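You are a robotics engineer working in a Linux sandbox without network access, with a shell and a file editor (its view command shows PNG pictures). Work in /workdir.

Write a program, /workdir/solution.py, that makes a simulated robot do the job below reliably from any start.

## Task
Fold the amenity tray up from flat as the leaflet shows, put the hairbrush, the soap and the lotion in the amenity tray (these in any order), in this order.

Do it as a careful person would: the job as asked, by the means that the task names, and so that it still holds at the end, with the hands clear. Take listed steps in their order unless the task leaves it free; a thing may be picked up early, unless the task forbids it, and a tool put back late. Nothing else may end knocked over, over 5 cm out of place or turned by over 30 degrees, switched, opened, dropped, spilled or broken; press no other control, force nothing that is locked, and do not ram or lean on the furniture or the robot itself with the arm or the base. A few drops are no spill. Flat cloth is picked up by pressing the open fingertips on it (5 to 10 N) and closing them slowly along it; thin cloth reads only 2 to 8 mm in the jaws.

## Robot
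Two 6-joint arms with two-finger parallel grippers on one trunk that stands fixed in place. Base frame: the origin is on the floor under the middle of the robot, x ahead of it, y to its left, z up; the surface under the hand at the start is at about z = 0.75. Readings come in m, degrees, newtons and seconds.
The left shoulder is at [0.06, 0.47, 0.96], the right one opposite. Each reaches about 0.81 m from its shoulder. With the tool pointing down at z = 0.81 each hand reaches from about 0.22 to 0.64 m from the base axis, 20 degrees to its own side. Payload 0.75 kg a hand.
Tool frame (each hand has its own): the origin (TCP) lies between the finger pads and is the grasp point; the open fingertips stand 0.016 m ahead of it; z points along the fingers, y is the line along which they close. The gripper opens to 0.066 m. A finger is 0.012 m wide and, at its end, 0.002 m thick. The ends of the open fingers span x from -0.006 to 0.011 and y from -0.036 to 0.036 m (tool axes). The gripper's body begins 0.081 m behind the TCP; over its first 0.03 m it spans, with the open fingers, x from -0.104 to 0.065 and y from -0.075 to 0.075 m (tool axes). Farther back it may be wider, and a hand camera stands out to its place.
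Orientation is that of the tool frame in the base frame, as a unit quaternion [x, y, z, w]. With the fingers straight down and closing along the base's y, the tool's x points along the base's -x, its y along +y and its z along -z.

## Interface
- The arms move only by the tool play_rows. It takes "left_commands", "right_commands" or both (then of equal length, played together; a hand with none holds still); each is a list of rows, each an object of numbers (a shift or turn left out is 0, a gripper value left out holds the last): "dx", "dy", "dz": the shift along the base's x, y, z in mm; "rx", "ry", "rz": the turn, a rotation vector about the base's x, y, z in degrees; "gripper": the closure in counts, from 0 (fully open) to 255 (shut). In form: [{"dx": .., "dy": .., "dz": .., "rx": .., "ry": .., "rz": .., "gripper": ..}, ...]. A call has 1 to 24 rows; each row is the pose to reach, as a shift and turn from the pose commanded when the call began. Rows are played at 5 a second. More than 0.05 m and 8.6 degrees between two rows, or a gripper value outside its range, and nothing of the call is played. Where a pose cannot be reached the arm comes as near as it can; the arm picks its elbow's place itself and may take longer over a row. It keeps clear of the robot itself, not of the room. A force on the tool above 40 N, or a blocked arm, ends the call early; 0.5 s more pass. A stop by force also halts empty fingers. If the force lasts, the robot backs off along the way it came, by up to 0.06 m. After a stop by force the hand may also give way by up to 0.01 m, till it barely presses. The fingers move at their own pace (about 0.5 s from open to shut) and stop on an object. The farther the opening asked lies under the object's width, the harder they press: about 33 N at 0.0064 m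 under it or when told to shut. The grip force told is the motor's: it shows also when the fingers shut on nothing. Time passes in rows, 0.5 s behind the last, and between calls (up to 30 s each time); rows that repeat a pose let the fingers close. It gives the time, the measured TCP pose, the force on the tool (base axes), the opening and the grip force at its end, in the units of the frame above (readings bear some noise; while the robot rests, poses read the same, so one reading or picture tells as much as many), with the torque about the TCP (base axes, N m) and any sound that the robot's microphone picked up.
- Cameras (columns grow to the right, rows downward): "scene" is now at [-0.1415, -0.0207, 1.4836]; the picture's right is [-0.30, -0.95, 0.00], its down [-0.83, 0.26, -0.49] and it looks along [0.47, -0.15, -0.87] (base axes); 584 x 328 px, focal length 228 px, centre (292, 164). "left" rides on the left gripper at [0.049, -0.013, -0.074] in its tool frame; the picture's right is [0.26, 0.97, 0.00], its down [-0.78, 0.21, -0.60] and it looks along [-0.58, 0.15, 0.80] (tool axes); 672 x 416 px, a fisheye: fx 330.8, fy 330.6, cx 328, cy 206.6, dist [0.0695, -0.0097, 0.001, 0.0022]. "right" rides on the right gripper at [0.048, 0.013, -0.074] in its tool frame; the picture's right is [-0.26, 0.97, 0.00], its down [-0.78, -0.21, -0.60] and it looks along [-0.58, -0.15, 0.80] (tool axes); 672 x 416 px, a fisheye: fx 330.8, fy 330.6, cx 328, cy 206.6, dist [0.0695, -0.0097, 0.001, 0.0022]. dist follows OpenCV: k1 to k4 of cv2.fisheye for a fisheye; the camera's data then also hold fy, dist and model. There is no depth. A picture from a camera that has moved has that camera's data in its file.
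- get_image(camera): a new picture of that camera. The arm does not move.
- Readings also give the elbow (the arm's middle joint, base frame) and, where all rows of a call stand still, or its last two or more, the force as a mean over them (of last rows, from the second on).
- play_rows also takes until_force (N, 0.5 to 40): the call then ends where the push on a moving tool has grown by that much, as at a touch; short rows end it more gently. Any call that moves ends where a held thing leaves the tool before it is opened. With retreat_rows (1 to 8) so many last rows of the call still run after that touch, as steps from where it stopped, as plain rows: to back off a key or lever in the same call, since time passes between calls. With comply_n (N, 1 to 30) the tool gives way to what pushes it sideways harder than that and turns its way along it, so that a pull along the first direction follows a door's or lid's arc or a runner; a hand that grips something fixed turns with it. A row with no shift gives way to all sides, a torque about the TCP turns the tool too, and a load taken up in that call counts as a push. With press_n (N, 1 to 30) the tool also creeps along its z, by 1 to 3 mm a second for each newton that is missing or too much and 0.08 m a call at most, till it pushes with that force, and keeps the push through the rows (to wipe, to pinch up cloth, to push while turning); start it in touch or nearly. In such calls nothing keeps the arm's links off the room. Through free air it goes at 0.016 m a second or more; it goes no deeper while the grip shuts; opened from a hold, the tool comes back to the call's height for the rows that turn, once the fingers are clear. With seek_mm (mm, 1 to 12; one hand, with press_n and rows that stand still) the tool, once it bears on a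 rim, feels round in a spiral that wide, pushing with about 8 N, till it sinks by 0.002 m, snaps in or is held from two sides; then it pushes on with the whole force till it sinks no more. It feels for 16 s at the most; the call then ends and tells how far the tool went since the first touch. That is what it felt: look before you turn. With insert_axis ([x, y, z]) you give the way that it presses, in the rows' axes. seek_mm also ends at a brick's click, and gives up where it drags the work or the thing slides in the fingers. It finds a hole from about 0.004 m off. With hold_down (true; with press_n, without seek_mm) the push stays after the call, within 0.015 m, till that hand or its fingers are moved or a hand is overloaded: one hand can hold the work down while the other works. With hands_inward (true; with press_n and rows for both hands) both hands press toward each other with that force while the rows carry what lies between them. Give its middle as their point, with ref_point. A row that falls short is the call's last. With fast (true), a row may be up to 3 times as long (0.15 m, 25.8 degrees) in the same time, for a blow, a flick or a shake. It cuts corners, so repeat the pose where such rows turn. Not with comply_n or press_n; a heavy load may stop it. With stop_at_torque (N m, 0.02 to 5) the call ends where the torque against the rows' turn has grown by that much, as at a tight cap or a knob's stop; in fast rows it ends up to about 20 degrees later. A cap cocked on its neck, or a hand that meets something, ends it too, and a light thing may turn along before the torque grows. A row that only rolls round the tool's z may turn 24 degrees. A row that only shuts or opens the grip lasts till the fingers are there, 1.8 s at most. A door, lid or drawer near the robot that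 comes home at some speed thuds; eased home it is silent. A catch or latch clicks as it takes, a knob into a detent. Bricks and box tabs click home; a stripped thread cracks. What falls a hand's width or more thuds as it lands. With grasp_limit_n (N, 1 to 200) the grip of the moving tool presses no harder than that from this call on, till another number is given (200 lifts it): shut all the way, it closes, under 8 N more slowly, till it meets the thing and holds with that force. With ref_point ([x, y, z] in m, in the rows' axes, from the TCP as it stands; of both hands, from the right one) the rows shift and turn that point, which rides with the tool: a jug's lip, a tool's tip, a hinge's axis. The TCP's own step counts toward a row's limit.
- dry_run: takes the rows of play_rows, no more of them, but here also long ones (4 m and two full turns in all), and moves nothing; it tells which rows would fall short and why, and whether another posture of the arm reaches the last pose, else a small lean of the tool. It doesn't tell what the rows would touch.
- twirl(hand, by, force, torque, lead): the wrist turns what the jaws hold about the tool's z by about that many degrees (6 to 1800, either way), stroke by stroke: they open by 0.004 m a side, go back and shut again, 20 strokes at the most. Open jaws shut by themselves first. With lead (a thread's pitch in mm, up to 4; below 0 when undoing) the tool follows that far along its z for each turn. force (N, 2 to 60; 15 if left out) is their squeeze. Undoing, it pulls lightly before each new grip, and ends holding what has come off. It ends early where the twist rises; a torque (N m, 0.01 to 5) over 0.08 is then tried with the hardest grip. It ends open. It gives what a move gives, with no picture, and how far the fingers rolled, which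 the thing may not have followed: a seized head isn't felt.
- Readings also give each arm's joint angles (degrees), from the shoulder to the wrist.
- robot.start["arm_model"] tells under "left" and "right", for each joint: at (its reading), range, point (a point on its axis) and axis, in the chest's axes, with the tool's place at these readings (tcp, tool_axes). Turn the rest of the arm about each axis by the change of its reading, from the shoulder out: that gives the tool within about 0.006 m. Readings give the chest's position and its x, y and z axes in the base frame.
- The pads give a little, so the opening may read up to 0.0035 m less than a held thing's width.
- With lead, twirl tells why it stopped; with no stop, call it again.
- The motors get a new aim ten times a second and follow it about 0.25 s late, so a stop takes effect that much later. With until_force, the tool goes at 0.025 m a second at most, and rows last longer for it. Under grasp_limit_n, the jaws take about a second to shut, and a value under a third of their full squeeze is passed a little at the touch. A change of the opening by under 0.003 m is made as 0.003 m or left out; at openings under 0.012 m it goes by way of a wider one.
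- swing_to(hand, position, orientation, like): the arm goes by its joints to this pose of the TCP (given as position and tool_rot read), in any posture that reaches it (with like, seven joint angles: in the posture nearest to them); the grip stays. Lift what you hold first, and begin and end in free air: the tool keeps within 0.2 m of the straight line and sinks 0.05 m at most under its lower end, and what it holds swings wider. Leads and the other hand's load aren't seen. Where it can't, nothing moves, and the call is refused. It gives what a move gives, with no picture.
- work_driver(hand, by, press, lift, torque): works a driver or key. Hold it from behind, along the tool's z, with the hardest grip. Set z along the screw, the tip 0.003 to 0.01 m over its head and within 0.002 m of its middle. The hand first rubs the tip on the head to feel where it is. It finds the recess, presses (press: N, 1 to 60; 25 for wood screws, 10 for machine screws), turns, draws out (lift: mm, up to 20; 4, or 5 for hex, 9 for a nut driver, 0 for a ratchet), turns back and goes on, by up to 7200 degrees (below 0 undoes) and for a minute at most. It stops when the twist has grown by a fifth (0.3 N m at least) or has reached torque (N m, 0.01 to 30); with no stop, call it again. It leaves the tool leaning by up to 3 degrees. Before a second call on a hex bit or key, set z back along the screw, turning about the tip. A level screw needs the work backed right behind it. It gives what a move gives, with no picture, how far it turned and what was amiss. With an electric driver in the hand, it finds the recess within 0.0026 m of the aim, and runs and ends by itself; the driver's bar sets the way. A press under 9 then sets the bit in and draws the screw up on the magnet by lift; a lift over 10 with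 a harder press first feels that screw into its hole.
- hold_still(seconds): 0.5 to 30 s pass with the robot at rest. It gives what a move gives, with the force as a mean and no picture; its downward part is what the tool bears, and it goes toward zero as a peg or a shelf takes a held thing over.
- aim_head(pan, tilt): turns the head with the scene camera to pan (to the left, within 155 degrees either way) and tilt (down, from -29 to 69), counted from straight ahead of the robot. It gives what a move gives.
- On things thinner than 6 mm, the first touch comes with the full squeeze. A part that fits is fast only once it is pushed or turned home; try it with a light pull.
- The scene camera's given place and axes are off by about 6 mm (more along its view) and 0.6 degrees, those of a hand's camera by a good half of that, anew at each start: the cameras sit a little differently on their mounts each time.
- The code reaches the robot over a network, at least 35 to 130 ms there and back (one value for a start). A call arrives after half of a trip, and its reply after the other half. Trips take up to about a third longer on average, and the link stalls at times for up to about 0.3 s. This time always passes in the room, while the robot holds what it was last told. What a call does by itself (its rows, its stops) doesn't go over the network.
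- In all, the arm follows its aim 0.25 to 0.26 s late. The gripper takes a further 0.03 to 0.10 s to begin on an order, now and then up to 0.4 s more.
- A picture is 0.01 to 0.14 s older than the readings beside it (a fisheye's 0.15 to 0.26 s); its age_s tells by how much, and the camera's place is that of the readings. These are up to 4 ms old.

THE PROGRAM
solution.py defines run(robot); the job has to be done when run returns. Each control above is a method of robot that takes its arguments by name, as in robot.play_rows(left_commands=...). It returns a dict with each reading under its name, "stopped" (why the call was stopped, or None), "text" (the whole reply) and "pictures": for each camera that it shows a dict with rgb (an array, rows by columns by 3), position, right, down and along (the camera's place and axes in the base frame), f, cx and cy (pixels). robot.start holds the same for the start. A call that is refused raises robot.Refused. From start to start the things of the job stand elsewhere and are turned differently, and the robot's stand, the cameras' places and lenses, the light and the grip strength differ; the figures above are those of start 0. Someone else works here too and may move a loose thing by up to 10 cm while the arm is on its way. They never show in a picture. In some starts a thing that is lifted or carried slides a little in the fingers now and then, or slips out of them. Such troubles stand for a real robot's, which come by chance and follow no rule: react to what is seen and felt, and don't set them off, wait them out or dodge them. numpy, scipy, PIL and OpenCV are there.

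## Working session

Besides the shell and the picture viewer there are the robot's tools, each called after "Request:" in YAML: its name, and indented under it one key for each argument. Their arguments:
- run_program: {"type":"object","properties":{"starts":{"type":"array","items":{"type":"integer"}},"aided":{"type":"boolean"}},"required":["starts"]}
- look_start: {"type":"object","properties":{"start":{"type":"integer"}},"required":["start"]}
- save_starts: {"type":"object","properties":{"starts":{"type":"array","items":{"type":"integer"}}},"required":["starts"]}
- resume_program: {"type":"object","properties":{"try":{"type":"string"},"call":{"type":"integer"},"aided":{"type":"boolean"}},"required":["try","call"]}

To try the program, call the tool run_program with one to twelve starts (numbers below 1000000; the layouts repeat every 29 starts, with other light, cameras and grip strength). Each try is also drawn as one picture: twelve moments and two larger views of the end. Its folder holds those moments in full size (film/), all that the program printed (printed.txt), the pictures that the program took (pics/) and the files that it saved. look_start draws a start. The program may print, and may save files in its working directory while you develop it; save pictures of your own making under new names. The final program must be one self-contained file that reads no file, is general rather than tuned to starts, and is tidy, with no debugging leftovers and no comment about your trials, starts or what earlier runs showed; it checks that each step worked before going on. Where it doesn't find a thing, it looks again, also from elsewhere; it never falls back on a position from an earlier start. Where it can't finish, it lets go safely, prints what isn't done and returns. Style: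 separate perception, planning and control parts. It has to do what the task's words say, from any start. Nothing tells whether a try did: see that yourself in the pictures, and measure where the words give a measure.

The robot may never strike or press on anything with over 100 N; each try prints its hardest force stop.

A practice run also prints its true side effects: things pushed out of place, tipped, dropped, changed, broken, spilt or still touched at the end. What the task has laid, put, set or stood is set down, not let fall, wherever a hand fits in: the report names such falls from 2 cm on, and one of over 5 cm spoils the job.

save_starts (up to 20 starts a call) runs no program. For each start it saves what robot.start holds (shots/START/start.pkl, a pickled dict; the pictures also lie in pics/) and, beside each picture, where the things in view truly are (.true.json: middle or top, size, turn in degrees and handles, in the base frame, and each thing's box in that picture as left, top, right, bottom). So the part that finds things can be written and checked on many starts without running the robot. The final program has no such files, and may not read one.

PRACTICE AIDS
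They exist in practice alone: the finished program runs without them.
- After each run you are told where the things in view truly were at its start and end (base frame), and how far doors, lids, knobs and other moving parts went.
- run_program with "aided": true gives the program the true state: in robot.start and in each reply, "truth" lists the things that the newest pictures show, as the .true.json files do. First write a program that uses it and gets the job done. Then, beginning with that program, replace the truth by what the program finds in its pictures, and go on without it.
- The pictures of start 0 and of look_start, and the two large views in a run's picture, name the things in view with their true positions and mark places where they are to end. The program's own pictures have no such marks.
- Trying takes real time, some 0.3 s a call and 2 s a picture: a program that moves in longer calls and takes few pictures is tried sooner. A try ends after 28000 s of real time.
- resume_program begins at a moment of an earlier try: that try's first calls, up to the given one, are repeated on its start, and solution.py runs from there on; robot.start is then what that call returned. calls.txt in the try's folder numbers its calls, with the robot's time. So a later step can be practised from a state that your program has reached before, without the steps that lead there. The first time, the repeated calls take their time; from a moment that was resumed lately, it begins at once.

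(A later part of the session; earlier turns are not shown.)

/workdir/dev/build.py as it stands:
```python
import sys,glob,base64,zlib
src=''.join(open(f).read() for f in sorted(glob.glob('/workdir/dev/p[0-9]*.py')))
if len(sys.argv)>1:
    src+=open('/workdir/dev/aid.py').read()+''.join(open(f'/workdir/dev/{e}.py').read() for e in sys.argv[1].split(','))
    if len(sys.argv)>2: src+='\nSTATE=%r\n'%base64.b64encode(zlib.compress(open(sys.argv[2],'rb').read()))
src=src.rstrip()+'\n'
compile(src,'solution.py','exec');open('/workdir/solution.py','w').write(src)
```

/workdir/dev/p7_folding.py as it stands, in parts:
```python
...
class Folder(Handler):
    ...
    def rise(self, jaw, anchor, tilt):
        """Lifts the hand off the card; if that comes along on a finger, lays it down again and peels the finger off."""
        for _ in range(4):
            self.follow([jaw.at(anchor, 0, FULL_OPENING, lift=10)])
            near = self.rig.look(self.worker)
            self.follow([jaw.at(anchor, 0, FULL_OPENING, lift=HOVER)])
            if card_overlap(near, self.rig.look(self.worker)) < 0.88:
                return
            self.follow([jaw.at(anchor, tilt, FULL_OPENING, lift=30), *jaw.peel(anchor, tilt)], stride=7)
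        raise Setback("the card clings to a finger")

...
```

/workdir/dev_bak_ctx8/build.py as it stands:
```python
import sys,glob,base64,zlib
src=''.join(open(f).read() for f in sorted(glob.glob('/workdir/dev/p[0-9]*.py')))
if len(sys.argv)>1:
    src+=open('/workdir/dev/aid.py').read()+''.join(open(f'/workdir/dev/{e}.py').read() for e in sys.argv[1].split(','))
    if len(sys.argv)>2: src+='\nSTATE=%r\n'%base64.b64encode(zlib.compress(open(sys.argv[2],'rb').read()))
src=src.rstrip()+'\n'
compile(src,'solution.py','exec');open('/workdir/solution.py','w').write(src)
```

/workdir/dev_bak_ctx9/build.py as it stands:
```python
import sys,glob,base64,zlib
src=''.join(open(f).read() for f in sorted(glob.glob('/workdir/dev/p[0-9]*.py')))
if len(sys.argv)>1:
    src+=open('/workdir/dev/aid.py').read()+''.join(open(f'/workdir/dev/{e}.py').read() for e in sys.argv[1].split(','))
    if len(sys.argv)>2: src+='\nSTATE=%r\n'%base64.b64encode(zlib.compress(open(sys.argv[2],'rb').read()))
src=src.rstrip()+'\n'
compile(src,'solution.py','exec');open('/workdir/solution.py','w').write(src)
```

Request:
resume_program:
  try: "092_start228"
  call: 446
  aided: true

```text
start 228: the program ran to its end; ended at 1001 s after 12 calls; force stops 0; side effects: amenity is still touched; picture: runs/095_start228/film.png
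truly, at the start (base frame, m): amenity tray middle [0.543, 0.229, 0.751], turned -110.0 degrees; hairbrush middle [0.422, -0.109, 0.768], turned -119.0 degrees; amenity tray inside top [0.547, 0.228, 0.753], turned -110.0 degrees; soap middle [0.514, -0.115, 0.769], turned -119.0 degrees; lotion middle [0.47, -0.193, 0.795], turned -119.0 degrees; amenity tray right front ear middle [0.425, 0.144, 0.751], turned to 0.0 degrees (shut 90.0, open 0.0); amenity tray front wall middle [0.465, 0.258, 0.751], turned to -0.0 degrees (shut 90.0, open 0.0); amenity tray right outer wall middle [0.502, 0.114, 0.751], turned to 0.0 degrees (shut 90.0, open 0.0); amenity tray right wall top middle [0.492, 0.089, 0.751], turned to -0.0 degrees (shut 90.0, open 0.0); toiletries board middle [0.464, -0.133, 0.754], turned -119.0 degrees; amenity tray right inner wall middle [0.483, 0.063, 0.751], turned to -0.0 degrees (shut 90.0, open 0.0); amenity tray left front ear middle [0.508, 0.371, 0.751], turned to -0.0 degrees (shut 90.0, open 0.0); amenity tray right back ear middle [0.579, 0.088, 0.751], turned to -0.0 degrees (shut 90.0, open 0.0); amenity tray back wall middle [0.622, 0.201, 0.751], turned to -0.0 degrees (shut 90.0, open 0.0); amenity tray left outer wall middle [0.585, 0.345, 0.751], turned to 0.0 degrees (shut 90.0, open 0.0); amenity tray left wall top middle [0.595, 0.37, 0.751], turned to -0.0 degrees (shut 90.0, open 0.0)
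truly, at the end (base frame, m): amenity tray middle [0.412, 0.172, 0.751], turned -108.0 degrees; hairbrush middle [0.422, -0.109, 0.768], turned -119.0 degrees; amenity tray inside top [0.416, 0.17, 0.753], turned -108.0 degrees; soap middle [0.514, -0.115, 0.769], turned -119.0 degrees; lotion middle [0.47, -0.193, 0.795], turned -119.0 degrees; amenity tray back wall middle [0.469, 0.153, 0.776], turned to 87.6 degrees (shut 90.0, open 0.0); amenity tray front wall middle [0.355, 0.191, 0.776], turned to 86.5 degrees (shut 90.0, open 0.0); amenity tray right outer wall middle [0.374, 0.055, 0.752], turned to 0.5 degrees (shut 90.0, open 0.0); amenity tray right back ear middle [0.438, 0.037, 0.774], turned to -16.3 degrees (shut 90.0, open 0.0); amenity tray right front ear middle [0.31, 0.079, 0.774], turned to -16.9 degrees (shut 90.0, open 0.0); amenity tray right wall top middle [0.365, 0.029, 0.752], turned to -0.0 degrees (shut 90.0, open 0.0); amenity tray left inner wall middle [0.448, 0.28, 0.816], turned to 10.0 degrees (shut 90.0, open 0.0); amenity tray left wall top middle [0.452, 0.292, 0.793], turned to 57.3 degrees (shut 90.0, open 0.0); amenity tray right inner wall middle [0.357, 0.004, 0.752], turned to -0.0 degrees (shut 90.0, open 0.0); amenity tray left outer wall middle [0.448, 0.279, 0.771], turned to 51.9 degrees (shut 90.0, open 0.0); amenity tray left back ear middle [0.475, 0.252, 0.775], turned to 87.3 degrees (shut 90.0, open 0.0)
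truly, parts that move: amenity tray right front ear turns from 90 (shut) to 0 (open) degrees: 0 at the start, -16.9 to 0 on the way, -16.9 at the end; amenity tray front wall turns from 90 (shut) to 0 (open) degrees: -0 at the start, -0 to 86.5 on the way, 86.5 at the end; amenity tray right outer wall turns from 90 (shut) to 0 (open) degrees: 0 at the start, 0 to 0.5 on the way, 0.5 at the end; amenity tray right wall top turns from 90 (shut) to 0 (open) degrees: -0 at the start, -0 to -0 on the way, -0 at the end; amenity tray right inner wall turns from 90 (shut) to 0 (open) degrees: -0 at the start, -0 to -0 on the way, -0 at the end; amenity tray left front ear turns from 90 (shut) to 0 (open) degrees: -0 at the start, -0 to 102.9 on the way, 90 at the end; amenity tray right back ear turns from 90 (shut) to 0 (open) degrees: -0 at the start, -16.3 to -0 on the way, -16.3 at the end; amenity tray back wall turns from 90 (shut) to 0 (open) degrees: -0 at the start, -0 to 87.6 on the way, 87.6 at the end
```

```bash
cd /workdir; sed -i 's/self.rig.look(self.worker)) < 0.88/self.rig.look(self.worker)) < 0.9/' dev/p7_folding.py; python3 dev/build.py; cp solution.py solution_v096.py; python3 -m pyflakes solution.py 2>&1 | head; grep -n "0\.9:" solution.py
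```

```text
python3.13: No module named pyflakes
2084:            if card_overlap(near, self.rig.look(self.worker)) < 0.9:
```

Request:
run_program:
  starts: [241,242,243,244,245,246,247,248,249,250,251,252]

```text
start 241: the program ran to its end; ended at 1507 s after 689 calls; force stops 0; side effects: none; picture: runs/096_start241/film.png
truly, at the start (base frame, m): amenity tray middle [0.525, 0.177, 0.751], turned -84.0 degrees; hairbrush middle [0.46, -0.149, 0.768], turned 171.0 degrees; amenity tray inside top [0.529, 0.177, 0.753], turned -84.0 degrees; soap middle [0.486, -0.237, 0.769], turned 171.0 degrees; lotion middle [0.397, -0.223, 0.795], turned 171.0 degrees; toiletries board middle [0.452, -0.196, 0.754], turned 171.0 degrees; amenity tray right front ear middle [0.456, 0.048, 0.751], turned to 0.0 degrees (shut 90.0, open 0.0); amenity tray right inner wall middle [0.543, 0.001, 0.751], turned to -0.0 degrees (shut 90.0, open 0.0); amenity tray right wall top middle [0.54, 0.028, 0.751], turned to -0.0 degrees (shut 90.0, open 0.0); folding leaflet middle [0.668, -0.259, 0.883], turned -88.0 degrees; amenity tray right outer wall middle [0.538, 0.055, 0.751], turned to 0.0 degrees (shut 90.0, open 0.0); amenity tray front wall middle [0.442, 0.168, 0.751], turned to -0.0 degrees (shut 90.0, open 0.0); amenity tray right back ear middle [0.619, 0.065, 0.751], turned to -0.0 degrees (shut 90.0, open 0.0); amenity tray left front ear middle [0.431, 0.288, 0.751], turned to -0.0 degrees (shut 90.0, open 0.0); right desk drawer middle [0.516, -0.389, 0.628], slid to 0.0 (shut 0.0, open 0.36); amenity tray left outer wall middle [0.512, 0.299, 0.751], turned to 0.0 degrees (shut 90.0, open 0.0)
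truly, at the end (base frame, m): amenity tray middle [0.404, 0.013, 0.751], turned 85.0 degrees; hairbrush middle [0.374, 0.006, 0.763], turned -95.0 degrees; amenity tray inside top [0.4, 0.013, 0.753], turned 85.0 degrees; soap middle [0.426, 0.047, 0.764], turned -5.0 degrees; lotion middle [0.42, -0.028, 0.79], turned 44.0 degrees; teaspoon middle [0.385, -0.56, 0.757], turned -82.0 degrees; coaster middle [0.385, -0.695, 0.753], turned -90.0 degrees; surface spray bottle trigger middle [0.62, -0.545, 0.93], turned to -0.0 degrees (shut 0.0, open 20.0); sponge middle [0.475, -0.68, 0.766]; toiletries board middle [0.452, -0.196, 0.754], turned 171.0 degrees; surface spray bottle middle [0.65, -0.54, 0.862], turned 10.0 degrees
truly, parts that move: amenity tray right front ear turns from 90 (shut) to 0 (open) degrees: 0 at the start, -26.8 to 146.5 on the way, 89.5 at the end; amenity tray right inner wall turns from 90 (shut) to 0 (open) degrees: -0 at the start, -0 to 107.9 on the way, 88.2 at the end; amenity tray right wall top turns from 90 (shut) to 0 (open) degrees: -0 at the start, -0 to 99.3 on the way, 91 at the end; amenity tray right outer wall turns from 90 (shut) to 0 (open) degrees: 0 at the start, -0.1 to 90.5 on the way, 89.4 at the end; amenity tray front wall turns from 90 (shut) to 0 (open) degrees: -0 at the start, -0 to 147.7 on the way, 89.4 at the end; amenity tray right back ear turns from 90 (shut) to 0 (open) degrees: -0 at the start, -52.3 to 138.7 on the way, 89.5 at the end; amenity tray left front ear turns from 90 (shut) to 0 (open) degrees: -0 at the start, -26.8 to 139 on the way, 89.5 at the end; right desk drawer slides from 0 (shut) to 360 (open) mm: 0 at the start, 0 to 0 on the way, 0 at the end

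start 242: the program ran to its end; ended at 1475 s after 685 calls; force stops 0; side effects: none; picture: runs/096_start242/film.png
truly, at the start (base frame, m): amenity tray middle [0.435, 0.053, 0.751], turned 86.0 degrees; hairbrush middle [0.429, -0.308, 0.768], turned -6.0 degrees; amenity tray inside top [0.431, 0.054, 0.753], turned 86.0 degrees; soap middle [0.397, -0.221, 0.769], turned -6.0 degrees; lotion middle [0.487, -0.23, 0.795], turned -6.0 degrees; amenity tray back wall middle [0.352, 0.059, 0.751], turned to -0.0 degrees (shut 90.0, open 0.0); amenity tray right back ear middle [0.362, 0.179, 0.751], turned to -0.0 degrees (shut 90.0, open 0.0); amenity tray right outer wall middle [0.444, 0.176, 0.751], turned to 0.0 degrees (shut 90.0, open 0.0); amenity tray left back ear middle [0.345, -0.061, 0.751], turned to 0.0 degrees (shut 90.0, open 0.0); amenity tray right wall top middle [0.445, 0.203, 0.751], turned to -0.0 degrees (shut 90.0, open 0.0); amenity tray left outer wall middle [0.426, -0.069, 0.751], turned to 0.0 degrees (shut 90.0, open 0.0); amenity tray right inner wall middle [0.447, 0.23, 0.751], turned to -0.0 degrees (shut 90.0, open 0.0); amenity tray front wall middle [0.518, 0.048, 0.751], turned to -0.0 degrees (shut 90.0, open 0.0); amenity tray left wall top middle [0.425, -0.096, 0.751], turned to -0.0 degrees (shut 90.0, open 0.0); amenity tray right front ear middle [0.525, 0.168, 0.751], turned to 0.0 degrees (shut 90.0, open 0.0); amenity tray left inner wall middle [0.423, -0.123, 0.751], turned to -0.0 degrees (shut 90.0, open 0.0)
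truly, at the end (base frame, m): amenity tray middle [0.367, -0.026, 0.751], turned -96.0 degrees; hairbrush middle [0.338, -0.034, 0.763], turned -96.0 degrees; amenity tray inside top [0.371, -0.027, 0.753], turned -96.0 degrees; soap middle [0.395, 0.009, 0.764], turned 174.0 degrees; lotion middle [0.382, -0.071, 0.79], turned -131.0 degrees; teaspoon middle [0.335, -0.66, 0.757], turned -82.0 degrees; surface spray bottle trigger middle [0.57, -0.645, 0.93], turned to -0.0 degrees (shut 0.0, open 20.0); toiletries board middle [0.433, -0.26, 0.754], turned -6.0 degrees; surface spray bottle middle [0.6, -0.64, 0.862], turned 10.0 degrees; coaster middle [0.335, -0.795, 0.753], turned -90.0 degrees; amenity tray right wall top middle [0.358, -0.121, 0.799], turned to 91.7 degrees (shut 90.0, open 0.0); sponge middle [0.425, -0.78, 0.766]; folding leaflet middle [0.645, -0.34, 0.883], turned -90.0 degrees; amenity tray right outer wall middle [0.357, -0.125, 0.776], turned to 89.4 degrees (shut 90.0, open 0.0); amenity tray right front ear middle [0.324, -0.118, 0.774], turned to 89.5 degrees (shut 90.0, open 0.0); right desk drawer middle [0.466, -0.489, 0.628], slid to 0.0 (shut 0.0, open 0.36)
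truly, parts that move: amenity tray back wall turns from 90 (shut) to 0 (open) degrees: -0 at the start, -0 to 151.9 on the way, 89.4 at the end; amenity tray right back ear turns from 90 (shut) to 0 (open) degrees: -0 at the start, -50 to 139.1 on the way, 89.5 at the end; amenity tray right outer wall turns from 90 (shut) to 0 (open) degrees: 0 at the start, -0.1 to 90.5 on the way, 89.4 at the end; amenity tray left back ear turns from 90 (shut) to 0 (open) degrees: 0 at the start, -50 to 144.7 on the way, 89.5 at the end; amenity tray right wall top turns from 90 (shut) to 0 (open) degrees: -0 at the start, -0 to 98.9 on the way, 91.7 at the end; amenity tray left outer wall turns from 90 (shut) to 0 (open) degrees: 0 at the start, -0.1 to 90.5 on the way, 89.4 at the end; amenity tray right inner wall turns from 90 (shut) to 0 (open) degrees: -0 at the start, -0 to 110.6 on the way, 87.5 at the end; amenity tray front wall turns from 90 (shut) to 0 (open) degrees: -0 at the start, -0 to 150.5 on the way, 89.6 at the end

start 243: the program ran to its end; ended at 1620 s after 748 calls; force stops 0; side effects: none; picture: runs/096_start243/film.png
truly, at the start (base frame, m): amenity tray middle [0.324, 0.033, 0.751], turned -127.0 degrees; hairbrush middle [0.351, -0.413, 0.768], turned 66.0 degrees; amenity tray inside top [0.327, 0.031, 0.753], turned -127.0 degrees; soap middle [0.259, -0.416, 0.769], turned 66.0 degrees; lotion middle [0.295, -0.334, 0.795], turned 66.0 degrees; amenity tray back wall middle [0.39, -0.017, 0.751], turned to -0.0 degrees (shut 90.0, open 0.0); amenity tray front wall middle [0.258, 0.084, 0.751], turned to -0.0 degrees (shut 90.0, open 0.0); amenity tray left outer wall middle [0.399, 0.131, 0.751], turned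 to 0.0 degrees (shut 90.0, open 0.0); amenity tray left back ear middle [0.462, 0.08, 0.751], turned to 0.0 degrees (shut 90.0, open 0.0); amenity tray right outer wall middle [0.25, -0.064, 0.751], turned to 0.0 degrees (shut 90.0, open 0.0); amenity tray right back ear middle [0.316, -0.112, 0.751], turned to -0.0 degrees (shut 90.0, open 0.0); amenity tray left wall top middle [0.415, 0.152, 0.751], turned to -0.0 degrees (shut 90.0, open 0.0); amenity tray left front ear middle [0.332, 0.179, 0.751], turned to -0.0 degrees (shut 90.0, open 0.0); amenity tray right wall top middle [0.233, -0.086, 0.751], turned to -0.0 degrees (shut 90.0, open 0.0); folding leaflet middle [0.545, -0.34, 0.883], turned -90.0 degrees; surface spray bottle trigger middle [0.47, -0.645, 0.93], turned to -0.0 degrees (shut 0.0, open 20.0)
truly, at the end (base frame, m): amenity tray middle [0.341, -0.012, 0.751], turned 66.0 degrees; hairbrush middle [0.309, -0.012, 0.763], turned -113.0 degrees; amenity tray inside top [0.337, -0.011, 0.753], turned 66.0 degrees; soap middle [0.377, 0.013, 0.764], turned -22.0 degrees; lotion middle [0.343, -0.056, 0.79], turned -77.0 degrees; toiletries board middle [0.307, -0.393, 0.754], turned 66.0 degrees; surface spray bottle middle [0.5, -0.64, 0.862], turned 10.0 degrees; teaspoon middle [0.235, -0.66, 0.757], turned -82.0 degrees; folding leaflet middle [0.545, -0.34, 0.883], turned -90.0 degrees; sponge middle [0.325, -0.78, 0.766]; right desk drawer middle [0.366, -0.489, 0.628], slid to 0.0 (shut 0.0, open 0.36); coaster middle [0.235, -0.795, 0.753], turned -90.0 degrees; amenity tray left wall top middle [0.303, -0.1, 0.799], turned to 91.6 degrees (shut 90.0, open 0.0); amenity tray left outer wall middle [0.301, -0.103, 0.776], turned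 to 89.4 degrees (shut 90.0, open 0.0)
truly, parts that move: amenity tray back wall turns from 90 (shut) to 0 (open) degrees: -0 at the start, -0 to 154.4 on the way, 89.8 at the end; amenity tray front wall turns from 90 (shut) to 0 (open) degrees: -0 at the start, -0 to 146.2 on the way, 89.4 at the end; amenity tray left outer wall turns from 90 (shut) to 0 (open) degrees: 0 at the start, -0.1 to 90.5 on the way, 89.4 at the end; amenity tray left back ear turns from 90 (shut) to 0 (open) degrees: 0 at the start, -58 to 144.3 on the way, 89.5 at the end; amenity tray right outer wall turns from 90 (shut) to 0 (open) degrees: 0 at the start, -0.1 to 90.5 on the way, 89.4 at the end; amenity tray right back ear turns from 90 (shut) to 0 (open) degrees: -0 at the start, -58 to 137.2 on the way, 89.5 at the end; amenity tray left wall top turns from 90 (shut) to 0 (open) degrees: -0 at the start, -0 to 98.7 on the way, 91.6 at the end; amenity tray left front ear turns from 90 (shut) to 0 (open) degrees: -0 at the start, -22.3 to 138.7 on the way, 89.5 at the end

start 244: the program ran to its end; ended at 1487 s after 721 calls; force stops 1, the hardest at 40 N; side effects: none; picture: runs/096_start244/film.png
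truly, at the start (base frame, m): amenity tray middle [0.489, 0.083, 0.751], turned -82.0 degrees; hairbrush middle [0.409, -0.333, 0.768], turned -105.0 degrees; amenity tray inside top [0.493, 0.083, 0.753], turned -82.0 degrees; soap middle [0.499, -0.316, 0.769], turned -105.0 degrees; lotion middle [0.476, -0.402, 0.795], turned -105.0 degrees; amenity tray front wall middle [0.407, 0.072, 0.751], turned to -0.0 degrees (shut 90.0, open 0.0); amenity tray right front ear middle [0.424, -0.048, 0.751], turned to 0.0 degrees (shut 90.0, open 0.0); amenity tray left front ear middle [0.392, 0.192, 0.751], turned to -0.0 degrees (shut 90.0, open 0.0); amenity tray right outer wall middle [0.505, -0.039, 0.751], turned to 0.0 degrees (shut 90.0, open 0.0); amenity tray right wall top middle [0.509, -0.066, 0.751], turned to -0.0 degrees (shut 90.0, open 0.0); amenity tray right inner wall middle [0.513, -0.092, 0.751], turned to -0.0 degrees (shut 90.0, open 0.0); amenity tray left outer wall middle [0.473, 0.204, 0.751], turned to 0.0 degrees (shut 90.0, open 0.0); amenity tray back wall middle [0.572, 0.094, 0.751], turned to -0.0 degrees (shut 90.0, open 0.0); amenity tray left wall top middle [0.469, 0.231, 0.751], turned to -0.0 degrees (shut 90.0, open 0.0); amenity tray right back ear middle [0.586, -0.026, 0.751], turned to -0.0 degrees (shut 90.0, open 0.0); amenity tray left inner wall middle [0.466, 0.258, 0.751], turned to -0.0 degrees (shut 90.0, open 0.0)
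truly, at the end (base frame, m): amenity tray middle [0.411, -0.057, 0.751], turned 90.0 degrees; hairbrush middle [0.382, -0.066, 0.763], turned 90.0 degrees; amenity tray inside top [0.407, -0.057, 0.753], turned 90.0 degrees; soap middle [0.433, -0.017, 0.764], turned -180.0 degrees; lotion middle [0.431, -0.098, 0.79], turned 165.0 degrees; teaspoon middle [0.385, -0.61, 0.757], turned -82.0 degrees; toiletries board middle [0.455, -0.345, 0.754], turned -105.0 degrees; surface spray bottle trigger middle [0.62, -0.595, 0.93], turned to -0.0 degrees (shut 0.0, open 20.0); coaster middle [0.385, -0.745, 0.753], turned -90.0 degrees; amenity tray left wall top middle [0.411, -0.152, 0.799], turned to 91.2 degrees (shut 90.0, open 0.0); amenity tray left back ear middle [0.378, -0.152, 0.774], turned to 89.5 degrees (shut 90.0, open 0.0); sponge middle [0.475, -0.73, 0.766]; amenity tray left outer wall middle [0.411, -0.155, 0.776], turned to 89.4 degrees (shut 90.0, open 0.0); amenity tray left inner wall middle [0.411, -0.148, 0.776], turned to 87.9 degrees (shut 90.0, open 0.0); surface spray bottle middle [0.65, -0.59, 0.862], turned 10.0 degrees
truly, parts that move: amenity tray front wall turns from 90 (shut) to 0 (open) degrees: -0 at the start, -0 to 148.7 on the way, 89.4 at the end; amenity tray right front ear turns from 90 (shut) to 0 (open) degrees: 0 at the start, -28.4 to 144.5 on the way, 89.5 at the end; amenity tray left front ear turns from 90 (shut) to 0 (open) degrees: -0 at the start, -28.4 to 136.7 on the way, 89.5 at the end; amenity tray right outer wall turns from 90 (shut) to 0 (open) degrees: 0 at the start, -0.1 to 90.5 on the way, 89.4 at the end; amenity tray right wall top turns from 90 (shut) to 0 (open) degrees: -0 at the start, -0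 to 99.3 on the way, 91.6 at the end; amenity tray right inner wall turns from 90 (shut) to 0 (open) degrees: -0 at the start, -0 to 107.4 on the way, 87.5 at the end; amenity tray left outer wall turns from 90 (shut) to 0 (open) degrees: 0 at the start, -0.1 to 90.5 on the way, 89.4 at the end; amenity tray back wall turns from 90 (shut) to 0 (open) degrees: -0 at the start, -0 to 147.1 on the way, 90.1 at the end

start 245: the program ran to its end; ended at 1486 s after 704 calls; force stops 1, the hardest at 40 N; side effects: none; picture: runs/096_start245/film.png
truly, at the start (base frame, m): amenity tray middle [0.521, 0.185, 0.751], turned 14.0 degrees; hairbrush middle [0.445, -0.178, 0.768], turned -1.0 degrees; amenity tray inside top [0.52, 0.189, 0.753], turned 14.0 degrees; soap middle [0.407, -0.094, 0.769], turned -1.0 degrees; lotion middle [0.497, -0.096, 0.795], turned -1.0 degrees; toiletries board middle [0.446, -0.13, 0.754], turned -1.0 degrees; amenity tray left back ear middle [0.385, 0.237, 0.751], turned to 0.0 degrees (shut 90.0, open 0.0); amenity tray left wall top middle [0.375, 0.15, 0.751], turned to -0.0 degrees (shut 90.0, open 0.0); amenity tray left outer wall middle [0.402, 0.157, 0.751], turned to 0.0 degrees (shut 90.0, open 0.0); amenity tray left inner wall middle [0.349, 0.144, 0.751], turned to -0.0 degrees (shut 90.0, open 0.0); amenity tray left front ear middle [0.423, 0.078, 0.751], turned to -0.0 degrees (shut 90.0, open 0.0); amenity tray back wall middle [0.501, 0.266, 0.751], turned to -0.0 degrees (shut 90.0, open 0.0); amenity tray front wall middle [0.541, 0.105, 0.751], turned to -0.0 degrees (shut 90.0, open 0.0); folding leaflet middle [0.659, -0.277, 0.883], turned -90.0 degrees; amenity tray right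 back ear middle [0.619, 0.293, 0.751], turned to -0.0 degrees (shut 90.0, open 0.0); amenity tray right outer wall middle [0.64, 0.214, 0.751], turned to 0.0 degrees (shut 90.0, open 0.0)
truly, at the end (base frame, m): amenity tray middle [0.434, 0.036, 0.751], turned 174.0 degrees; hairbrush middle [0.427, 0.061, 0.763], turned -6.0 degrees; amenity tray inside top [0.433, 0.033, 0.753], turned 174.0 degrees; soap middle [0.469, 0.008, 0.764], turned 84.0 degrees; lotion middle [0.391, 0.022, 0.79], turned -37.0 degrees; teaspoon middle [0.385, -0.56, 0.757], turned -82.0 degrees; surface spray bottle trigger middle [0.62, -0.545, 0.93], turned to -0.0 degrees (shut 0.0, open 20.0); coaster middle [0.385, -0.695, 0.753], turned -90.0 degrees; sponge middle [0.475, -0.68, 0.766]; surface spray bottle middle [0.65, -0.54, 0.862], turned 10.0 degrees
truly, parts that move: amenity tray left back ear turns from 90 (shut) to 0 (open) degrees: 0 at the start, -66.4 to 145.3 on the way, 89.5 at the end; amenity tray left wall top turns from 90 (shut) to 0 (open) degrees: -0 at the start, -0.1 to 99.6 on the way, 90.5 at the end; amenity tray left outer wall turns from 90 (shut) to 0 (open) degrees: 0 at the start, -0.1 to 90.5 on the way, 89.4 at the end; amenity tray left inner wall turns from 90 (shut) to 0 (open) degrees: -0 at the start, -0 to 109.9 on the way, 88.6 at the end; amenity tray left front ear turns from 90 (shut) to 0 (open) degrees: -0 at the start, -20 to 136.9 on the way, 89.5 at the end; amenity tray back wall turns from 90 (shut) to 0 (open) degrees: -0 at the start, -0 to 156.9 on the way, 89.4 at the end; amenity tray front wall turns from 90 (shut) to 0 (open) degrees: -0 at the start, -0 to 145.3 on the way, 89.9 at the end; amenity tray right back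 ear turns from 90 (shut) to 0 (open) degrees: -0 at the start, -66.4 to 140.1 on the way, 89.5 at the end

start 246: the program ran to its end; ended at 1712 s after 776 calls; force stops 0; side effects: none; picture: runs/096_start246/film.png
truly, at the start (base frame, m): amenity tray middle [0.557, 0.207, 0.751], turned -120.0 degrees; hairbrush middle [0.519, -0.159, 0.768], turned 98.0 degrees; amenity tray inside top [0.56, 0.205, 0.753], turned -120.0 degrees; soap middle [0.442, -0.21, 0.769], turned 98.0 degrees; lotion middle [0.43, -0.121, 0.795], turned 98.0 degrees; toiletries board middle [0.471, -0.165, 0.754], turned 98.0 degrees; amenity tray right front ear middle [0.426, 0.143, 0.751], turned to 0.0 degrees (shut 90.0, open 0.0); amenity tray right inner wall middle [0.468, 0.053, 0.751], turned to -0.0 degrees (shut 90.0, open 0.0); amenity tray front wall middle [0.485, 0.248, 0.751], turned to -0.0 degrees (shut 90.0, open 0.0); amenity tray right wall top middle [0.482, 0.077, 0.751], turned to -0.0 degrees (shut 90.0, open 0.0); amenity tray right outer wall middle [0.496, 0.1, 0.751], turned to 0.0 degrees (shut 90.0, open 0.0); amenity tray left front ear middle [0.546, 0.352, 0.751], turned to -0.0 degrees (shut 90.0, open 0.0); amenity tray right back ear middle [0.567, 0.061, 0.751], turned to -0.0 degrees (shut 90.0, open 0.0); folding leaflet middle [0.697, -0.178, 0.883], turned -97.0 degrees; amenity tray left outer wall middle [0.618, 0.313, 0.751], turned to 0.0 degrees (shut 90.0, open 0.0); amenity tray back wall middle [0.629, 0.165, 0.751], turned to -0.0 degrees (shut 90.0, open 0.0)
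truly, at the end (base frame, m): amenity tray middle [0.459, 0.0, 0.751], turned 7.0 degrees; hairbrush middle [0.45, 0.024, 0.763], turned -173.0 degrees; amenity tray inside top [0.459, 0.004, 0.753], turned 7.0 degrees; soap middle [0.498, -0.02, 0.764], turned 99.0 degrees; lotion middle [0.423, -0.023, 0.79], turned -105.0 degrees; teaspoon middle [0.435, -0.51, 0.757], turned -82.0 degrees; coaster middle [0.435, -0.645, 0.753], turned -90.0 degrees; sponge middle [0.525, -0.63, 0.766]; surface spray bottle trigger middle [0.67, -0.495, 0.93], turned to -0.0 degrees (shut 0.0, open 20.0)
truly, parts that move: amenity tray right front ear turns from 90 (shut) to 0 (open) degrees: 0 at the start, -64.2 to 145.8 on the way, 89.5 at the end; amenity tray right inner wall turns from 90 (shut) to 0 (open) degrees: -0 at the start, -0 to 110 on the way, 87.5 at the end; amenity tray front wall turns from 90 (shut) to 0 (open) degrees: -0 at the start, -0 to 157.9 on the way, 89.4 at the end; amenity tray right wall top turns from 90 (shut) to 0 (open) degrees: -0 at the start, -0 to 98.5 on the way, 91.6 at the end; amenity tray right outer wall turns from 90 (shut) to 0 (open) degrees: 0 at the start, -0.1 to 90.5 on the way, 89.4 at the end; amenity tray left front ear turns from 90 (shut) to 0 (open) degrees: -0 at the start, -64.2 to 137.7 on the way, 89.5 at the end; amenity tray right back ear turns from 90 (shut) to 0 (open) degrees: -0 at the start, -63.4 to 138 on the way, 89.5 at the end; amenity tray left outer wall turns from 90 (shut) to 0 (open) degrees: 0 at the start, -0.1 to 90.5 on the way, 89.4 at the end

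start 247: the program ran to its end; ended at 1574 s after 721 calls; force stops 0; side effects: none; picture: runs/096_start247/film.png
truly, at the start (base frame, m): amenity tray middle [0.552, 0.193, 0.751], turned 84.0 degrees; hairbrush middle [0.411, -0.204, 0.768], turned -107.0 degrees; amenity tray inside top [0.549, 0.193, 0.753], turned 84.0 degrees; soap middle [0.502, -0.19, 0.769], turned -107.0 degrees; lotion middle [0.476, -0.277, 0.795], turned -107.0 degrees; toiletries board middle [0.457, -0.218, 0.754], turned -107.0 degrees; amenity tray left back ear middle [0.459, 0.081, 0.751], turned to 0.0 degrees (shut 90.0, open 0.0); amenity tray left inner wall middle [0.534, 0.017, 0.751], turned to -0.0 degrees (shut 90.0, open 0.0); amenity tray back wall middle [0.47, 0.201, 0.751], turned to -0.0 degrees (shut 90.0, open 0.0); amenity tray left wall top middle [0.537, 0.043, 0.751], turned to -0.0 degrees (shut 90.0, open 0.0); amenity tray left outer wall middle [0.54, 0.071, 0.751], turned to 0.0 degrees (shut 90.0, open 0.0); folding leaflet middle [0.679, -0.206, 0.883], turned -92.0 degrees; amenity tray right back ear middle [0.484, 0.321, 0.751], turned to -0.0 degrees (shut 90.0, open 0.0); amenity tray left front ear middle [0.621, 0.064, 0.751], turned to -0.0 degrees (shut 90.0, open 0.0)
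truly, at the end (base frame, m): amenity tray middle [0.408, 0.012, 0.751], turned -91.0 degrees; hairbrush middle [0.38, 0.006, 0.763], turned -91.0 degrees; amenity tray inside top [0.412, 0.012, 0.753], turned -91.0 degrees; soap middle [0.432, 0.046, 0.764], turned -2.0 degrees; lotion middle [0.426, -0.03, 0.79], turned 132.0 degrees; teaspoon middle [0.385, -0.56, 0.757], turned -82.0 degrees; surface spray bottle trigger middle [0.62, -0.545, 0.93], turned to -0.0 degrees (shut 0.0, open 20.0); coaster middle [0.385, -0.695, 0.753], turned -90.0 degrees; sponge middle [0.475, -0.68, 0.766]; toiletries board middle [0.457, -0.218, 0.754], turned -107.0 degrees; surface spray bottle middle [0.65, -0.54, 0.862], turned 10.0 degrees; amenity tray left wall top middle [0.411, 0.107, 0.8], turned to 90.5 degrees (shut 90.0, open 0.0)
truly, parts that move: amenity tray left back ear turns from 90 (shut) to 0 (open) degrees: 0 at the start, -22.1 to 143.4 on the way, 89.5 at the end; amenity tray left inner wall turns from 90 (shut) to 0 (open) degrees: -0 at the start, -0 to 108.4 on the way, 88.7 at the end; amenity tray back wall turns from 90 (shut) to 0 (open) degrees: -0 at the start, -0 to 146.1 on the way, 89.4 at the end; amenity tray left wall top turns from 90 (shut) to 0 (open) degrees: -0 at the start, -0 to 98.8 on the way, 90.5 at the end; amenity tray left outer wall turns from 90 (shut) to 0 (open) degrees: 0 at the start, -0.1 to 90.5 on the way, 89.4 at the end; amenity tray right back ear turns from 90 (shut) to 0 (open) degrees: -0 at the start, -22.1 to 139.2 on the way, 89.5 at the end; amenity tray left front ear turns from 90 (shut) to 0 (open) degrees: -0 at the start, -56.9 to 135.7 on the way, 89.5 at the end; amenity tray right inner wall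 turns from 90 (shut) to 0 (open) degrees: -0 at the start, -0 to 108.4 on the way, 88.4 at the end

start 248: the program ran to its end; ended at 1445 s after 683 calls; force stops 1, the hardest at 40 N; side effects: none; picture: runs/096_start248/film.png
truly, at the start (base frame, m): amenity tray middle [0.399, 0.246, 0.751], turned 67.0 degrees; hairbrush middle [0.393, -0.121, 0.768], turned 93.0 degrees; amenity tray inside top [0.395, 0.247, 0.753], turned 67.0 degrees; soap middle [0.312, -0.166, 0.769], turned 93.0 degrees; lotion middle [0.307, -0.076, 0.795], turned 93.0 degrees; amenity tray back wall middle [0.322, 0.278, 0.751], turned to -0.0 degrees (shut 90.0, open 0.0); amenity tray front wall middle [0.475, 0.214, 0.751], turned to -0.0 degrees (shut 90.0, open 0.0); amenity tray right outer wall middle [0.445, 0.359, 0.751], turned to 0.0 degrees (shut 90.0, open 0.0); toiletries board middle [0.345, -0.124, 0.754], turned 93.0 degrees; amenity tray left outer wall middle [0.352, 0.133, 0.751], turned to 0.0 degrees (shut 90.0, open 0.0); amenity tray right back ear middle [0.369, 0.388, 0.751], turned to -0.0 degrees (shut 90.0, open 0.0); amenity tray right wall top middle [0.456, 0.384, 0.751], turned to -0.0 degrees (shut 90.0, open 0.0); amenity tray right front ear middle [0.52, 0.326, 0.751], turned to 0.0 degrees (shut 90.0, open 0.0); amenity tray left back ear middle [0.277, 0.166, 0.751], turned to 0.0 degrees (shut 90.0, open 0.0); amenity tray left front ear middle [0.428, 0.103, 0.751], turned to -0.0 degrees (shut 90.0, open 0.0); amenity tray left wall top middle [0.341, 0.107, 0.751], turned to -0.0 degrees (shut 90.0, open 0.0)
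truly, at the end (base frame, m): amenity tray middle [0.339, 0.046, 0.751], turned -173.0 degrees; hairbrush middle [0.326, 0.074, 0.763], turned -173.0 degrees; amenity tray inside top [0.34, 0.042, 0.753], turned -173.0 degrees; soap middle [0.376, 0.026, 0.764], turned -84.0 degrees; lotion middle [0.301, 0.021, 0.79], turned -139.0 degrees; surface spray bottle trigger middle [0.52, -0.545, 0.93], turned to -0.0 degrees (shut 0.0, open 20.0); teaspoon middle [0.285, -0.56, 0.757], turned -82.0 degrees; sponge middle [0.375, -0.68, 0.766]; surface spray bottle middle [0.55, -0.54, 0.862], turned 10.0 degrees; coaster middle [0.285, -0.695, 0.753], turned -90.0 degrees; folding leaflet middle [0.564, -0.264, 0.883], turned -83.0 degrees; right desk drawer middle [0.416, -0.389, 0.628], slid to 0.0 (shut 0.0, open 0.36); kettle plug middle [0.558, -0.702, 0.783], turned -90.0 degrees; kettle cord middle [0.581, -0.648, 0.762]; toiletries board middle [0.345, -0.124, 0.754], turned 93.0 degrees; amenity tray front wall middle [0.333, 0.105, 0.776], turned to 89.7 degrees (shut 90.0, open 0.0)
truly, parts that move: amenity tray back wall turns from 90 (shut) to 0 (open) degrees: -0 at the start, -0 to 148.9 on the way, 89.4 at the end; amenity tray front wall turns from 90 (shut) to 0 (open) degrees: -0 at the start, -0 to 143.5 on the way, 89.7 at the end; amenity tray right outer wall turns from 90 (shut) to 0 (open) degrees: 0 at the start, -0.1 to 91.5 on the way, 89.4 at the end; amenity tray left outer wall turns from 90 (shut) to 0 (open) degrees: 0 at the start, -0.1 to 90.5 on the way, 89.4 at the end; amenity tray right back ear turns from 90 (shut) to 0 (open) degrees: -0 at the start, -38.2 to 135.4 on the way, 89.5 at the end; amenity tray right wall top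 turns from 90 (shut) to 0 (open) degrees: -0 at the start, -0 to 97.3 on the way, 89.9 at the end; amenity tray right front ear turns from 90 (shut) to 0 (open) degrees: 0 at the start, -15.2 to 144.9 on the way, 89.5 at the end; amenity tray left back ear turns from 90 (shut) to 0 (open) degrees: 0 at the start, -38.2 to 145 on the way, 89.5 at the end

start 249: the program ran to its end; ended at 1523 s after 719 calls; force stops 1, the hardest at 40 N; side effects: none; picture: runs/096_start249/film.png
truly, at the start (base frame, m): amenity tray middle [0.396, 0.112, 0.751], turned 65.0 degrees; hairbrush middle [0.315, -0.233, 0.768], turned -72.0 degrees; amenity tray inside top [0.393, 0.114, 0.753], turned 65.0 degrees; soap middle [0.382, -0.169, 0.769], turned -72.0 degrees; lotion middle [0.41, -0.254, 0.795], turned -72.0 degrees; toiletries board middle [0.361, -0.218, 0.754], turned -72.0 degrees; amenity tray back wall middle [0.321, 0.148, 0.751], turned to -0.0 degrees (shut 90.0, open 0.0); amenity tray left back ear middle [0.271, 0.039, 0.751], turned to 0.0 degrees (shut 90.0, open 0.0); amenity tray left outer wall middle [0.344, 0.002, 0.751], turned to 0.0 degrees (shut 90.0, open 0.0); folding leaflet middle [0.583, -0.287, 0.883], turned -93.0 degrees; amenity tray left wall top middle [0.332, -0.023, 0.751], turned to -0.0 degrees (shut 90.0, open 0.0); amenity tray front wall middle [0.471, 0.077, 0.751], turned to -0.0 degrees (shut 90.0, open 0.0); amenity tray right back ear middle [0.374, 0.256, 0.751], turned to -0.0 degrees (shut 90.0, open 0.0); amenity tray left inner wall middle [0.32, -0.047, 0.751], turned to -0.0 degrees (shut 90.0, open 0.0); amenity tray right outer wall middle [0.449, 0.223, 0.751], turned to 0.0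 degrees (shut 90.0, open 0.0); amenity tray left front ear middle [0.418, -0.032, 0.751], turned to -0.0 degrees (shut 90.0, open 0.0)
truly, at the end (base frame, m): amenity tray middle [0.343, -0.005, 0.751], turned -137.0 degrees; hairbrush middle [0.317, 0.008, 0.763], turned -137.0 degrees; amenity tray inside top [0.346, -0.008, 0.753], turned -137.0 degrees; soap middle [0.386, 0.004, 0.764], turned 133.0 degrees; lotion middle [0.327, -0.047, 0.79], turned 121.0 degrees; surface spray bottle trigger middle [0.52, -0.595, 0.93], turned to -0.0 degrees (shut 0.0, open 20.0); teaspoon middle [0.285, -0.61, 0.757], turned -82.0 degrees; surface spray bottle middle [0.55, -0.59, 0.862], turned 10.0 degrees; toiletries board middle [0.361, -0.218, 0.754], turned -72.0 degrees; sponge middle [0.375, -0.73, 0.766]; coaster middle [0.285, -0.745, 0.753], turned -90.0 degrees; folding leaflet middle [0.583, -0.287, 0.883], turned -93.0 degrees; right desk drawer middle [0.416, -0.439, 0.628], slid to 0.0 (shut 0.0, open 0.36)
truly, parts that move: amenity tray back wall turns from 90 (shut) to 0 (open) degrees: -0 at the start, -0 to 147.6 on the way, 89.4 at the end; amenity tray left back ear turns from 90 (shut) to 0 (open) degrees: 0 at the start, -26.4 to 142.4 on the way, 89.5 at the end; amenity tray left outer wall turns from 90 (shut) to 0 (open) degrees: 0 at the start, -0.1 to 90.5 on the way, 89.4 at the end; amenity tray left wall top turns from 90 (shut) to 0 (open) degrees: -0 at the start, -0 to 99.6 on the way, 90.7 at the end; amenity tray front wall turns from 90 (shut) to 0 (open) degrees: -0 at the start, -0 to 144.8 on the way, 90.1 at the end; amenity tray right back ear turns from 90 (shut) to 0 (open) degrees: -0 at the start, -26.4 to 137.6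 on the way, 89.5 at the end; amenity tray left inner wall turns from 90 (shut) to 0 (open) degrees: -0 at the start, -0 to 109.1 on the way, 88.5 at the end; amenity tray right outer wall turns from 90 (shut) to 0 (open) degrees: 0 at the start, -0.1 to 90.5 on the way, 89.4 at the end

start 250: the program ran to its end; ended at 1544 s after 706 calls; force stops 0; side effects: none; picture: runs/096_start250/film.png
truly, at the start (base frame, m): amenity tray middle [0.529, 0.222, 0.751], turned -86.0 degrees; hairbrush middle [0.5, -0.133, 0.768], turned 98.0 degrees; amenity tray inside top [0.533, 0.223, 0.753], turned -86.0 degrees; soap middle [0.424, -0.184, 0.769], turned 98.0 degrees; lotion middle [0.411, -0.095, 0.795], turned 98.0 degrees; amenity tray front wall middle [0.446, 0.217, 0.751], turned to -0.0 degrees (shut 90.0, open 0.0); amenity tray right front ear middle [0.455, 0.097, 0.751], turned to 0.0 degrees (shut 90.0, open 0.0); amenity tray left front ear middle [0.439, 0.338, 0.751], turned to -0.0 degrees (shut 90.0, open 0.0); amenity tray right outer wall middle [0.536, 0.1, 0.751], turned to 0.0 degrees (shut 90.0, open 0.0); amenity tray right wall top middle [0.538, 0.073, 0.751], turned to -0.0 degrees (shut 90.0, open 0.0); amenity tray left outer wall middle [0.521, 0.345, 0.751], turned to 0.0 degrees (shut 90.0, open 0.0); amenity tray right inner wall middle [0.54, 0.046, 0.751], turned to -0.0 degrees (shut 90.0, open 0.0); amenity tray left wall top middle [0.519, 0.372, 0.751], turned to -0.0 degrees (shut 90.0, open 0.0); amenity tray back wall middle [0.612, 0.228, 0.751], turned to -0.0 degrees (shut 90.0, open 0.0); amenity tray left inner wall middle [0.517, 0.399, 0.751], turned to -0.0 degrees (shut 90.0, open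 0.0); amenity tray right back ear middle [0.618, 0.107, 0.751], turned to -0.0 degrees (shut 90.0, open 0.0)
truly, at the end (base frame, m): amenity tray middle [0.421, 0.029, 0.751], turned 5.0 degrees; hairbrush middle [0.412, 0.053, 0.763], turned 5.0 degrees; amenity tray inside top [0.42, 0.033, 0.753], turned 5.0 degrees; soap middle [0.46, 0.007, 0.764], turned 95.0 degrees; lotion middle [0.385, 0.004, 0.79], turned 15.0 degrees; teaspoon middle [0.385, -0.56, 0.757], turned -82.0 degrees; coaster middle [0.385, -0.695, 0.753], turned -90.0 degrees; surface spray bottle trigger middle [0.62, -0.545, 0.93], turned to -0.0 degrees (shut 0.0, open 20.0); sponge middle [0.475, -0.68, 0.766]; surface spray bottle middle [0.65, -0.54, 0.862], turned 10.0 degrees
truly, parts that move: amenity tray front wall turns from 90 (shut) to 0 (open) degrees: -0 at the start, -0 to 149 on the way, 89.4 at the end; amenity tray right front ear turns from 90 (shut) to 0 (open) degrees: 0 at the start, -38.7 to 143 on the way, 89.5 at the end; amenity tray left front ear turns from 90 (shut) to 0 (open) degrees: -0 at the start, -38.7 to 137.5 on the way, 89.5 at the end; amenity tray right outer wall turns from 90 (shut) to 0 (open) degrees: 0 at the start, -0.1 to 90.5 on the way, 89.4 at the end; amenity tray right wall top turns from 90 (shut) to 0 (open) degrees: -0 at the start, -0 to 99.2 on the way, 91.2 at the end; amenity tray left outer wall turns from 90 (shut) to 0 (open) degrees: 0 at the start, -0.1 to 90.5 on the way, 89.4 at the end; amenity tray right inner wall turns from 90 (shut) to 0 (open) degrees: -0 at the start, -0 to 110.4 on the way, 87.9 at the end; amenity tray left wall top turns from 90 (shut) to 0 (open) degrees: -0 at the start, -0 to 97.8 on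 the way, 91.9 at the end

start 251: the program ran to its end; ended at 932 s after 400 calls; force stops 0; side effects: amenity right inner is still touched; picture: runs/096_start251/film.png
truly, at the start (base frame, m): amenity tray middle [0.511, 0.139, 0.751], turned 82.0 degrees; hairbrush middle [0.459, -0.382, 0.768], turned -11.0 degrees; amenity tray inside top [0.507, 0.14, 0.753], turned 82.0 degrees; soap middle [0.435, -0.293, 0.769], turned -11.0 degrees; lotion middle [0.523, -0.311, 0.795], turned -11.0 degrees; toiletries board middle [0.468, -0.335, 0.754], turned -11.0 degrees; amenity tray left inner wall middle [0.488, -0.036, 0.751], turned to -0.0 degrees (shut 90.0, open 0.0); amenity tray left back ear middle [0.414, 0.031, 0.751], turned to 0.0 degrees (shut 90.0, open 0.0); folding leaflet middle [0.695, -0.34, 0.883], turned -90.0 degrees; amenity tray back wall middle [0.429, 0.15, 0.751], turned to -0.0 degrees (shut 90.0, open 0.0); amenity tray left wall top middle [0.492, -0.009, 0.751], turned to -0.0 degrees (shut 90.0, open 0.0); amenity tray left outer wall middle [0.495, 0.018, 0.751], turned to 0.0 degrees (shut 90.0, open 0.0); amenity tray left front ear middle [0.576, 0.009, 0.751], turned to -0.0 degrees (shut 90.0, open 0.0); amenity tray right back ear middle [0.446, 0.27, 0.751], turned to -0.0 degrees (shut 90.0, open 0.0); amenity tray right outer wall middle [0.527, 0.261, 0.751], turned to 0.0 degrees (shut 90.0, open 0.0); amenity tray front wall middle [0.594, 0.129, 0.751], turned to -0.0 degrees (shut 90.0, open 0.0)
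truly, at the end (base frame, m): amenity tray middle [0.274, 0.39, 1.047], turned -177.0 degrees; hairbrush middle [0.459, -0.382, 0.768], turned -11.0 degrees; amenity tray inside top [0.274, 0.388, 1.051], turned -177.0 degrees; soap middle [0.435, -0.293, 0.769], turned -11.0 degrees; lotion middle [0.523, -0.311, 0.795], turned -11.0 degrees; amenity tray front wall middle [0.27, 0.457, 1.001], turned to 25.7 degrees (shut 90.0, open 0.0); amenity tray left front ear middle [0.39, 0.463, 1.001], turned to -0.0 degrees (shut 90.0, open 0.0); amenity tray right front ear middle [0.15, 0.448, 1.002], turned to 0.1 degrees (shut 90.0, open 0.0); amenity tray left outer wall middle [0.397, 0.398, 1.047], turned to 0.5 degrees (shut 90.0, open 0.0); amenity tray right outer wall middle [0.152, 0.383, 1.049], turned to 1.9 degrees (shut 90.0, open 0.0); amenity tray back wall middle [0.278, 0.332, 1.106], turned to 11.5 degrees (shut 90.0, open 0.0); amenity tray left wall top middle [0.424, 0.399, 1.047], turned to -0.0 degrees (shut 90.0, open 0.0); amenity tray left inner wall middle [0.451, 0.401, 1.047], turned to -0.0 degrees (shut 90.0, open 0.0); amenity tray right inner wall middle [0.098, 0.382, 1.052], turned to 1.5 degrees (shut 90.0, open 0.0); amenity tray right back ear middle [0.158, 0.325, 1.106], turned to 0.1 degrees (shut 90.0, open 0.0); teaspoon middle [0.385, -0.66, 0.757], turned -82.0 degrees
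truly, parts that move: amenity tray left inner wall turns from 90 (shut) to 0 (open) degrees: -0 at the start, -0 to -0 on the way, -0 at the end; amenity tray left back ear turns from 90 (shut) to 0 (open) degrees: 0 at the start, 0 to 0 on the way, -0 at the end; amenity tray back wall turns from 90 (shut) to 0 (open) degrees: -0 at the start, -0 to 11.5 on the way, 11.5 at the end; amenity tray left wall top turns from 90 (shut) to 0 (open) degrees: -0 at the start, -0 to -0 on the way, -0 at the end; amenity tray left outer wall turns from 90 (shut) to 0 (open) degrees: 0 at the start, 0 to 2.4 on the way, 0.5 at the end; amenity tray left front ear turns from 90 (shut) to 0 (open) degrees: -0 at the start, -0 to -0 on the way, -0 at the end; amenity tray right back ear turns from 90 (shut) to 0 (open) degrees: -0 at the start, -0 to 0.1 on the way, 0.1 at the end; amenity tray right outer wall turns from 90 (shut) to 0 (open) degrees: 0 at the start, -7 to 5.5 on the way, 1.9 at the end
Not done: fold the long walls up; close one end; close the other end; put the toiletries in the tray (the amenity tray is not to be seen).

start 252: the program ran to its end; ended at 1536 s after 730 calls; force stops 0; side effects: none; picture: runs/096_start252/film.png
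truly, at the start (base frame, m): amenity tray middle [0.487, 0.126, 0.751], turned -75.0 degrees; hairbrush middle [0.496, -0.263, 0.768], turned 0.0 degrees; amenity tray inside top [0.491, 0.127, 0.753], turned -75.0 degrees; soap middle [0.456, -0.18, 0.769], turned 0.0 degrees; lotion middle [0.546, -0.18, 0.795], turned 0.0 degrees; amenity tray front wall middle [0.407, 0.104, 0.751], turned to -0.0 degrees (shut 90.0, open 0.0); amenity tray left front ear middle [0.377, 0.221, 0.751], turned to -0.0 degrees (shut 90.0, open 0.0); amenity tray right front ear middle [0.439, -0.012, 0.751], turned to 0.0 degrees (shut 90.0, open 0.0); toiletries board middle [0.496, -0.215, 0.754], turned 0.0 degrees; amenity tray left outer wall middle [0.456, 0.244, 0.751], turned to 0.0 degrees (shut 90.0, open 0.0); amenity tray left wall top middle [0.449, 0.27, 0.751], turned to -0.0 degrees (shut 90.0, open 0.0); amenity tray left inner wall middle [0.442, 0.296, 0.751], turned to -0.0 degrees (shut 90.0, open 0.0); amenity tray right outer wall middle [0.519, 0.007, 0.751], turned to 0.0 degrees (shut 90.0, open 0.0); amenity tray right inner wall middle [0.533, -0.045, 0.751], turned to -0.0 degrees (shut 90.0, open 0.0); amenity tray right wall top middle [0.526, -0.019, 0.751], turned to -0.0 degrees (shut 90.0, open 0.0); amenity tray back wall middle [0.568, 0.147, 0.751], turned to -0.0 degrees (shut 90.0, open 0.0)
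truly, at the end (base frame, m): amenity tray middle [0.459, -0.012, 0.751], turned 86.0 degrees; hairbrush middle [0.486, -0.025, 0.763], turned -92.0 degrees; amenity tray inside top [0.455, -0.011, 0.753], turned 86.0 degrees; soap middle [0.433, -0.048, 0.764], turned -4.0 degrees; lotion middle [0.443, 0.027, 0.79], turned 56.0 degrees; teaspoon middle [0.435, -0.61, 0.757], turned -82.0 degrees; coaster middle [0.435, -0.745, 0.753], turned -90.0 degrees; toiletries board middle [0.496, -0.215, 0.754], turned 0.0 degrees; surface spray bottle trigger middle [0.67, -0.595, 0.93], turned to -0.0 degrees (shut 0.0, open 20.0)
truly, parts that move: amenity tray front wall turns from 90 (shut) to 0 (open) degrees: -0 at the start, -0 to 148.4 on the way, 89.4 at the end; amenity tray left front ear turns from 90 (shut) to 0 (open) degrees: -0 at the start, -27.9 to 138 on the way, 89.5 at the end; amenity tray right front ear turns from 90 (shut) to 0 (open) degrees: 0 at the start, -27.9 to 143 on the way, 89.5 at the end; amenity tray left outer wall turns from 90 (shut) to 0 (open) degrees: 0 at the start, -0.1 to 90.5 on the way, 89.4 at the end; amenity tray left wall top turns from 90 (shut) to 0 (open) degrees: -0 at the start, -0 to 97.8 on the way, 91.3 at the end; amenity tray left inner wall turns from 90 (shut) to 0 (open) degrees: -0 at the start, -0 to 108.8 on the way, 87.8 at the end; amenity tray right outer wall turns from 90 (shut) to 0 (open) degrees: 0 at the start, -0.1 to 90.5 on the way, 89.4 at the end; amenity tray right inner wall turns from 90 (shut) to 0 (open) degrees: -0 at the start, -0 to 108 on the way, 87.6 at the end
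```

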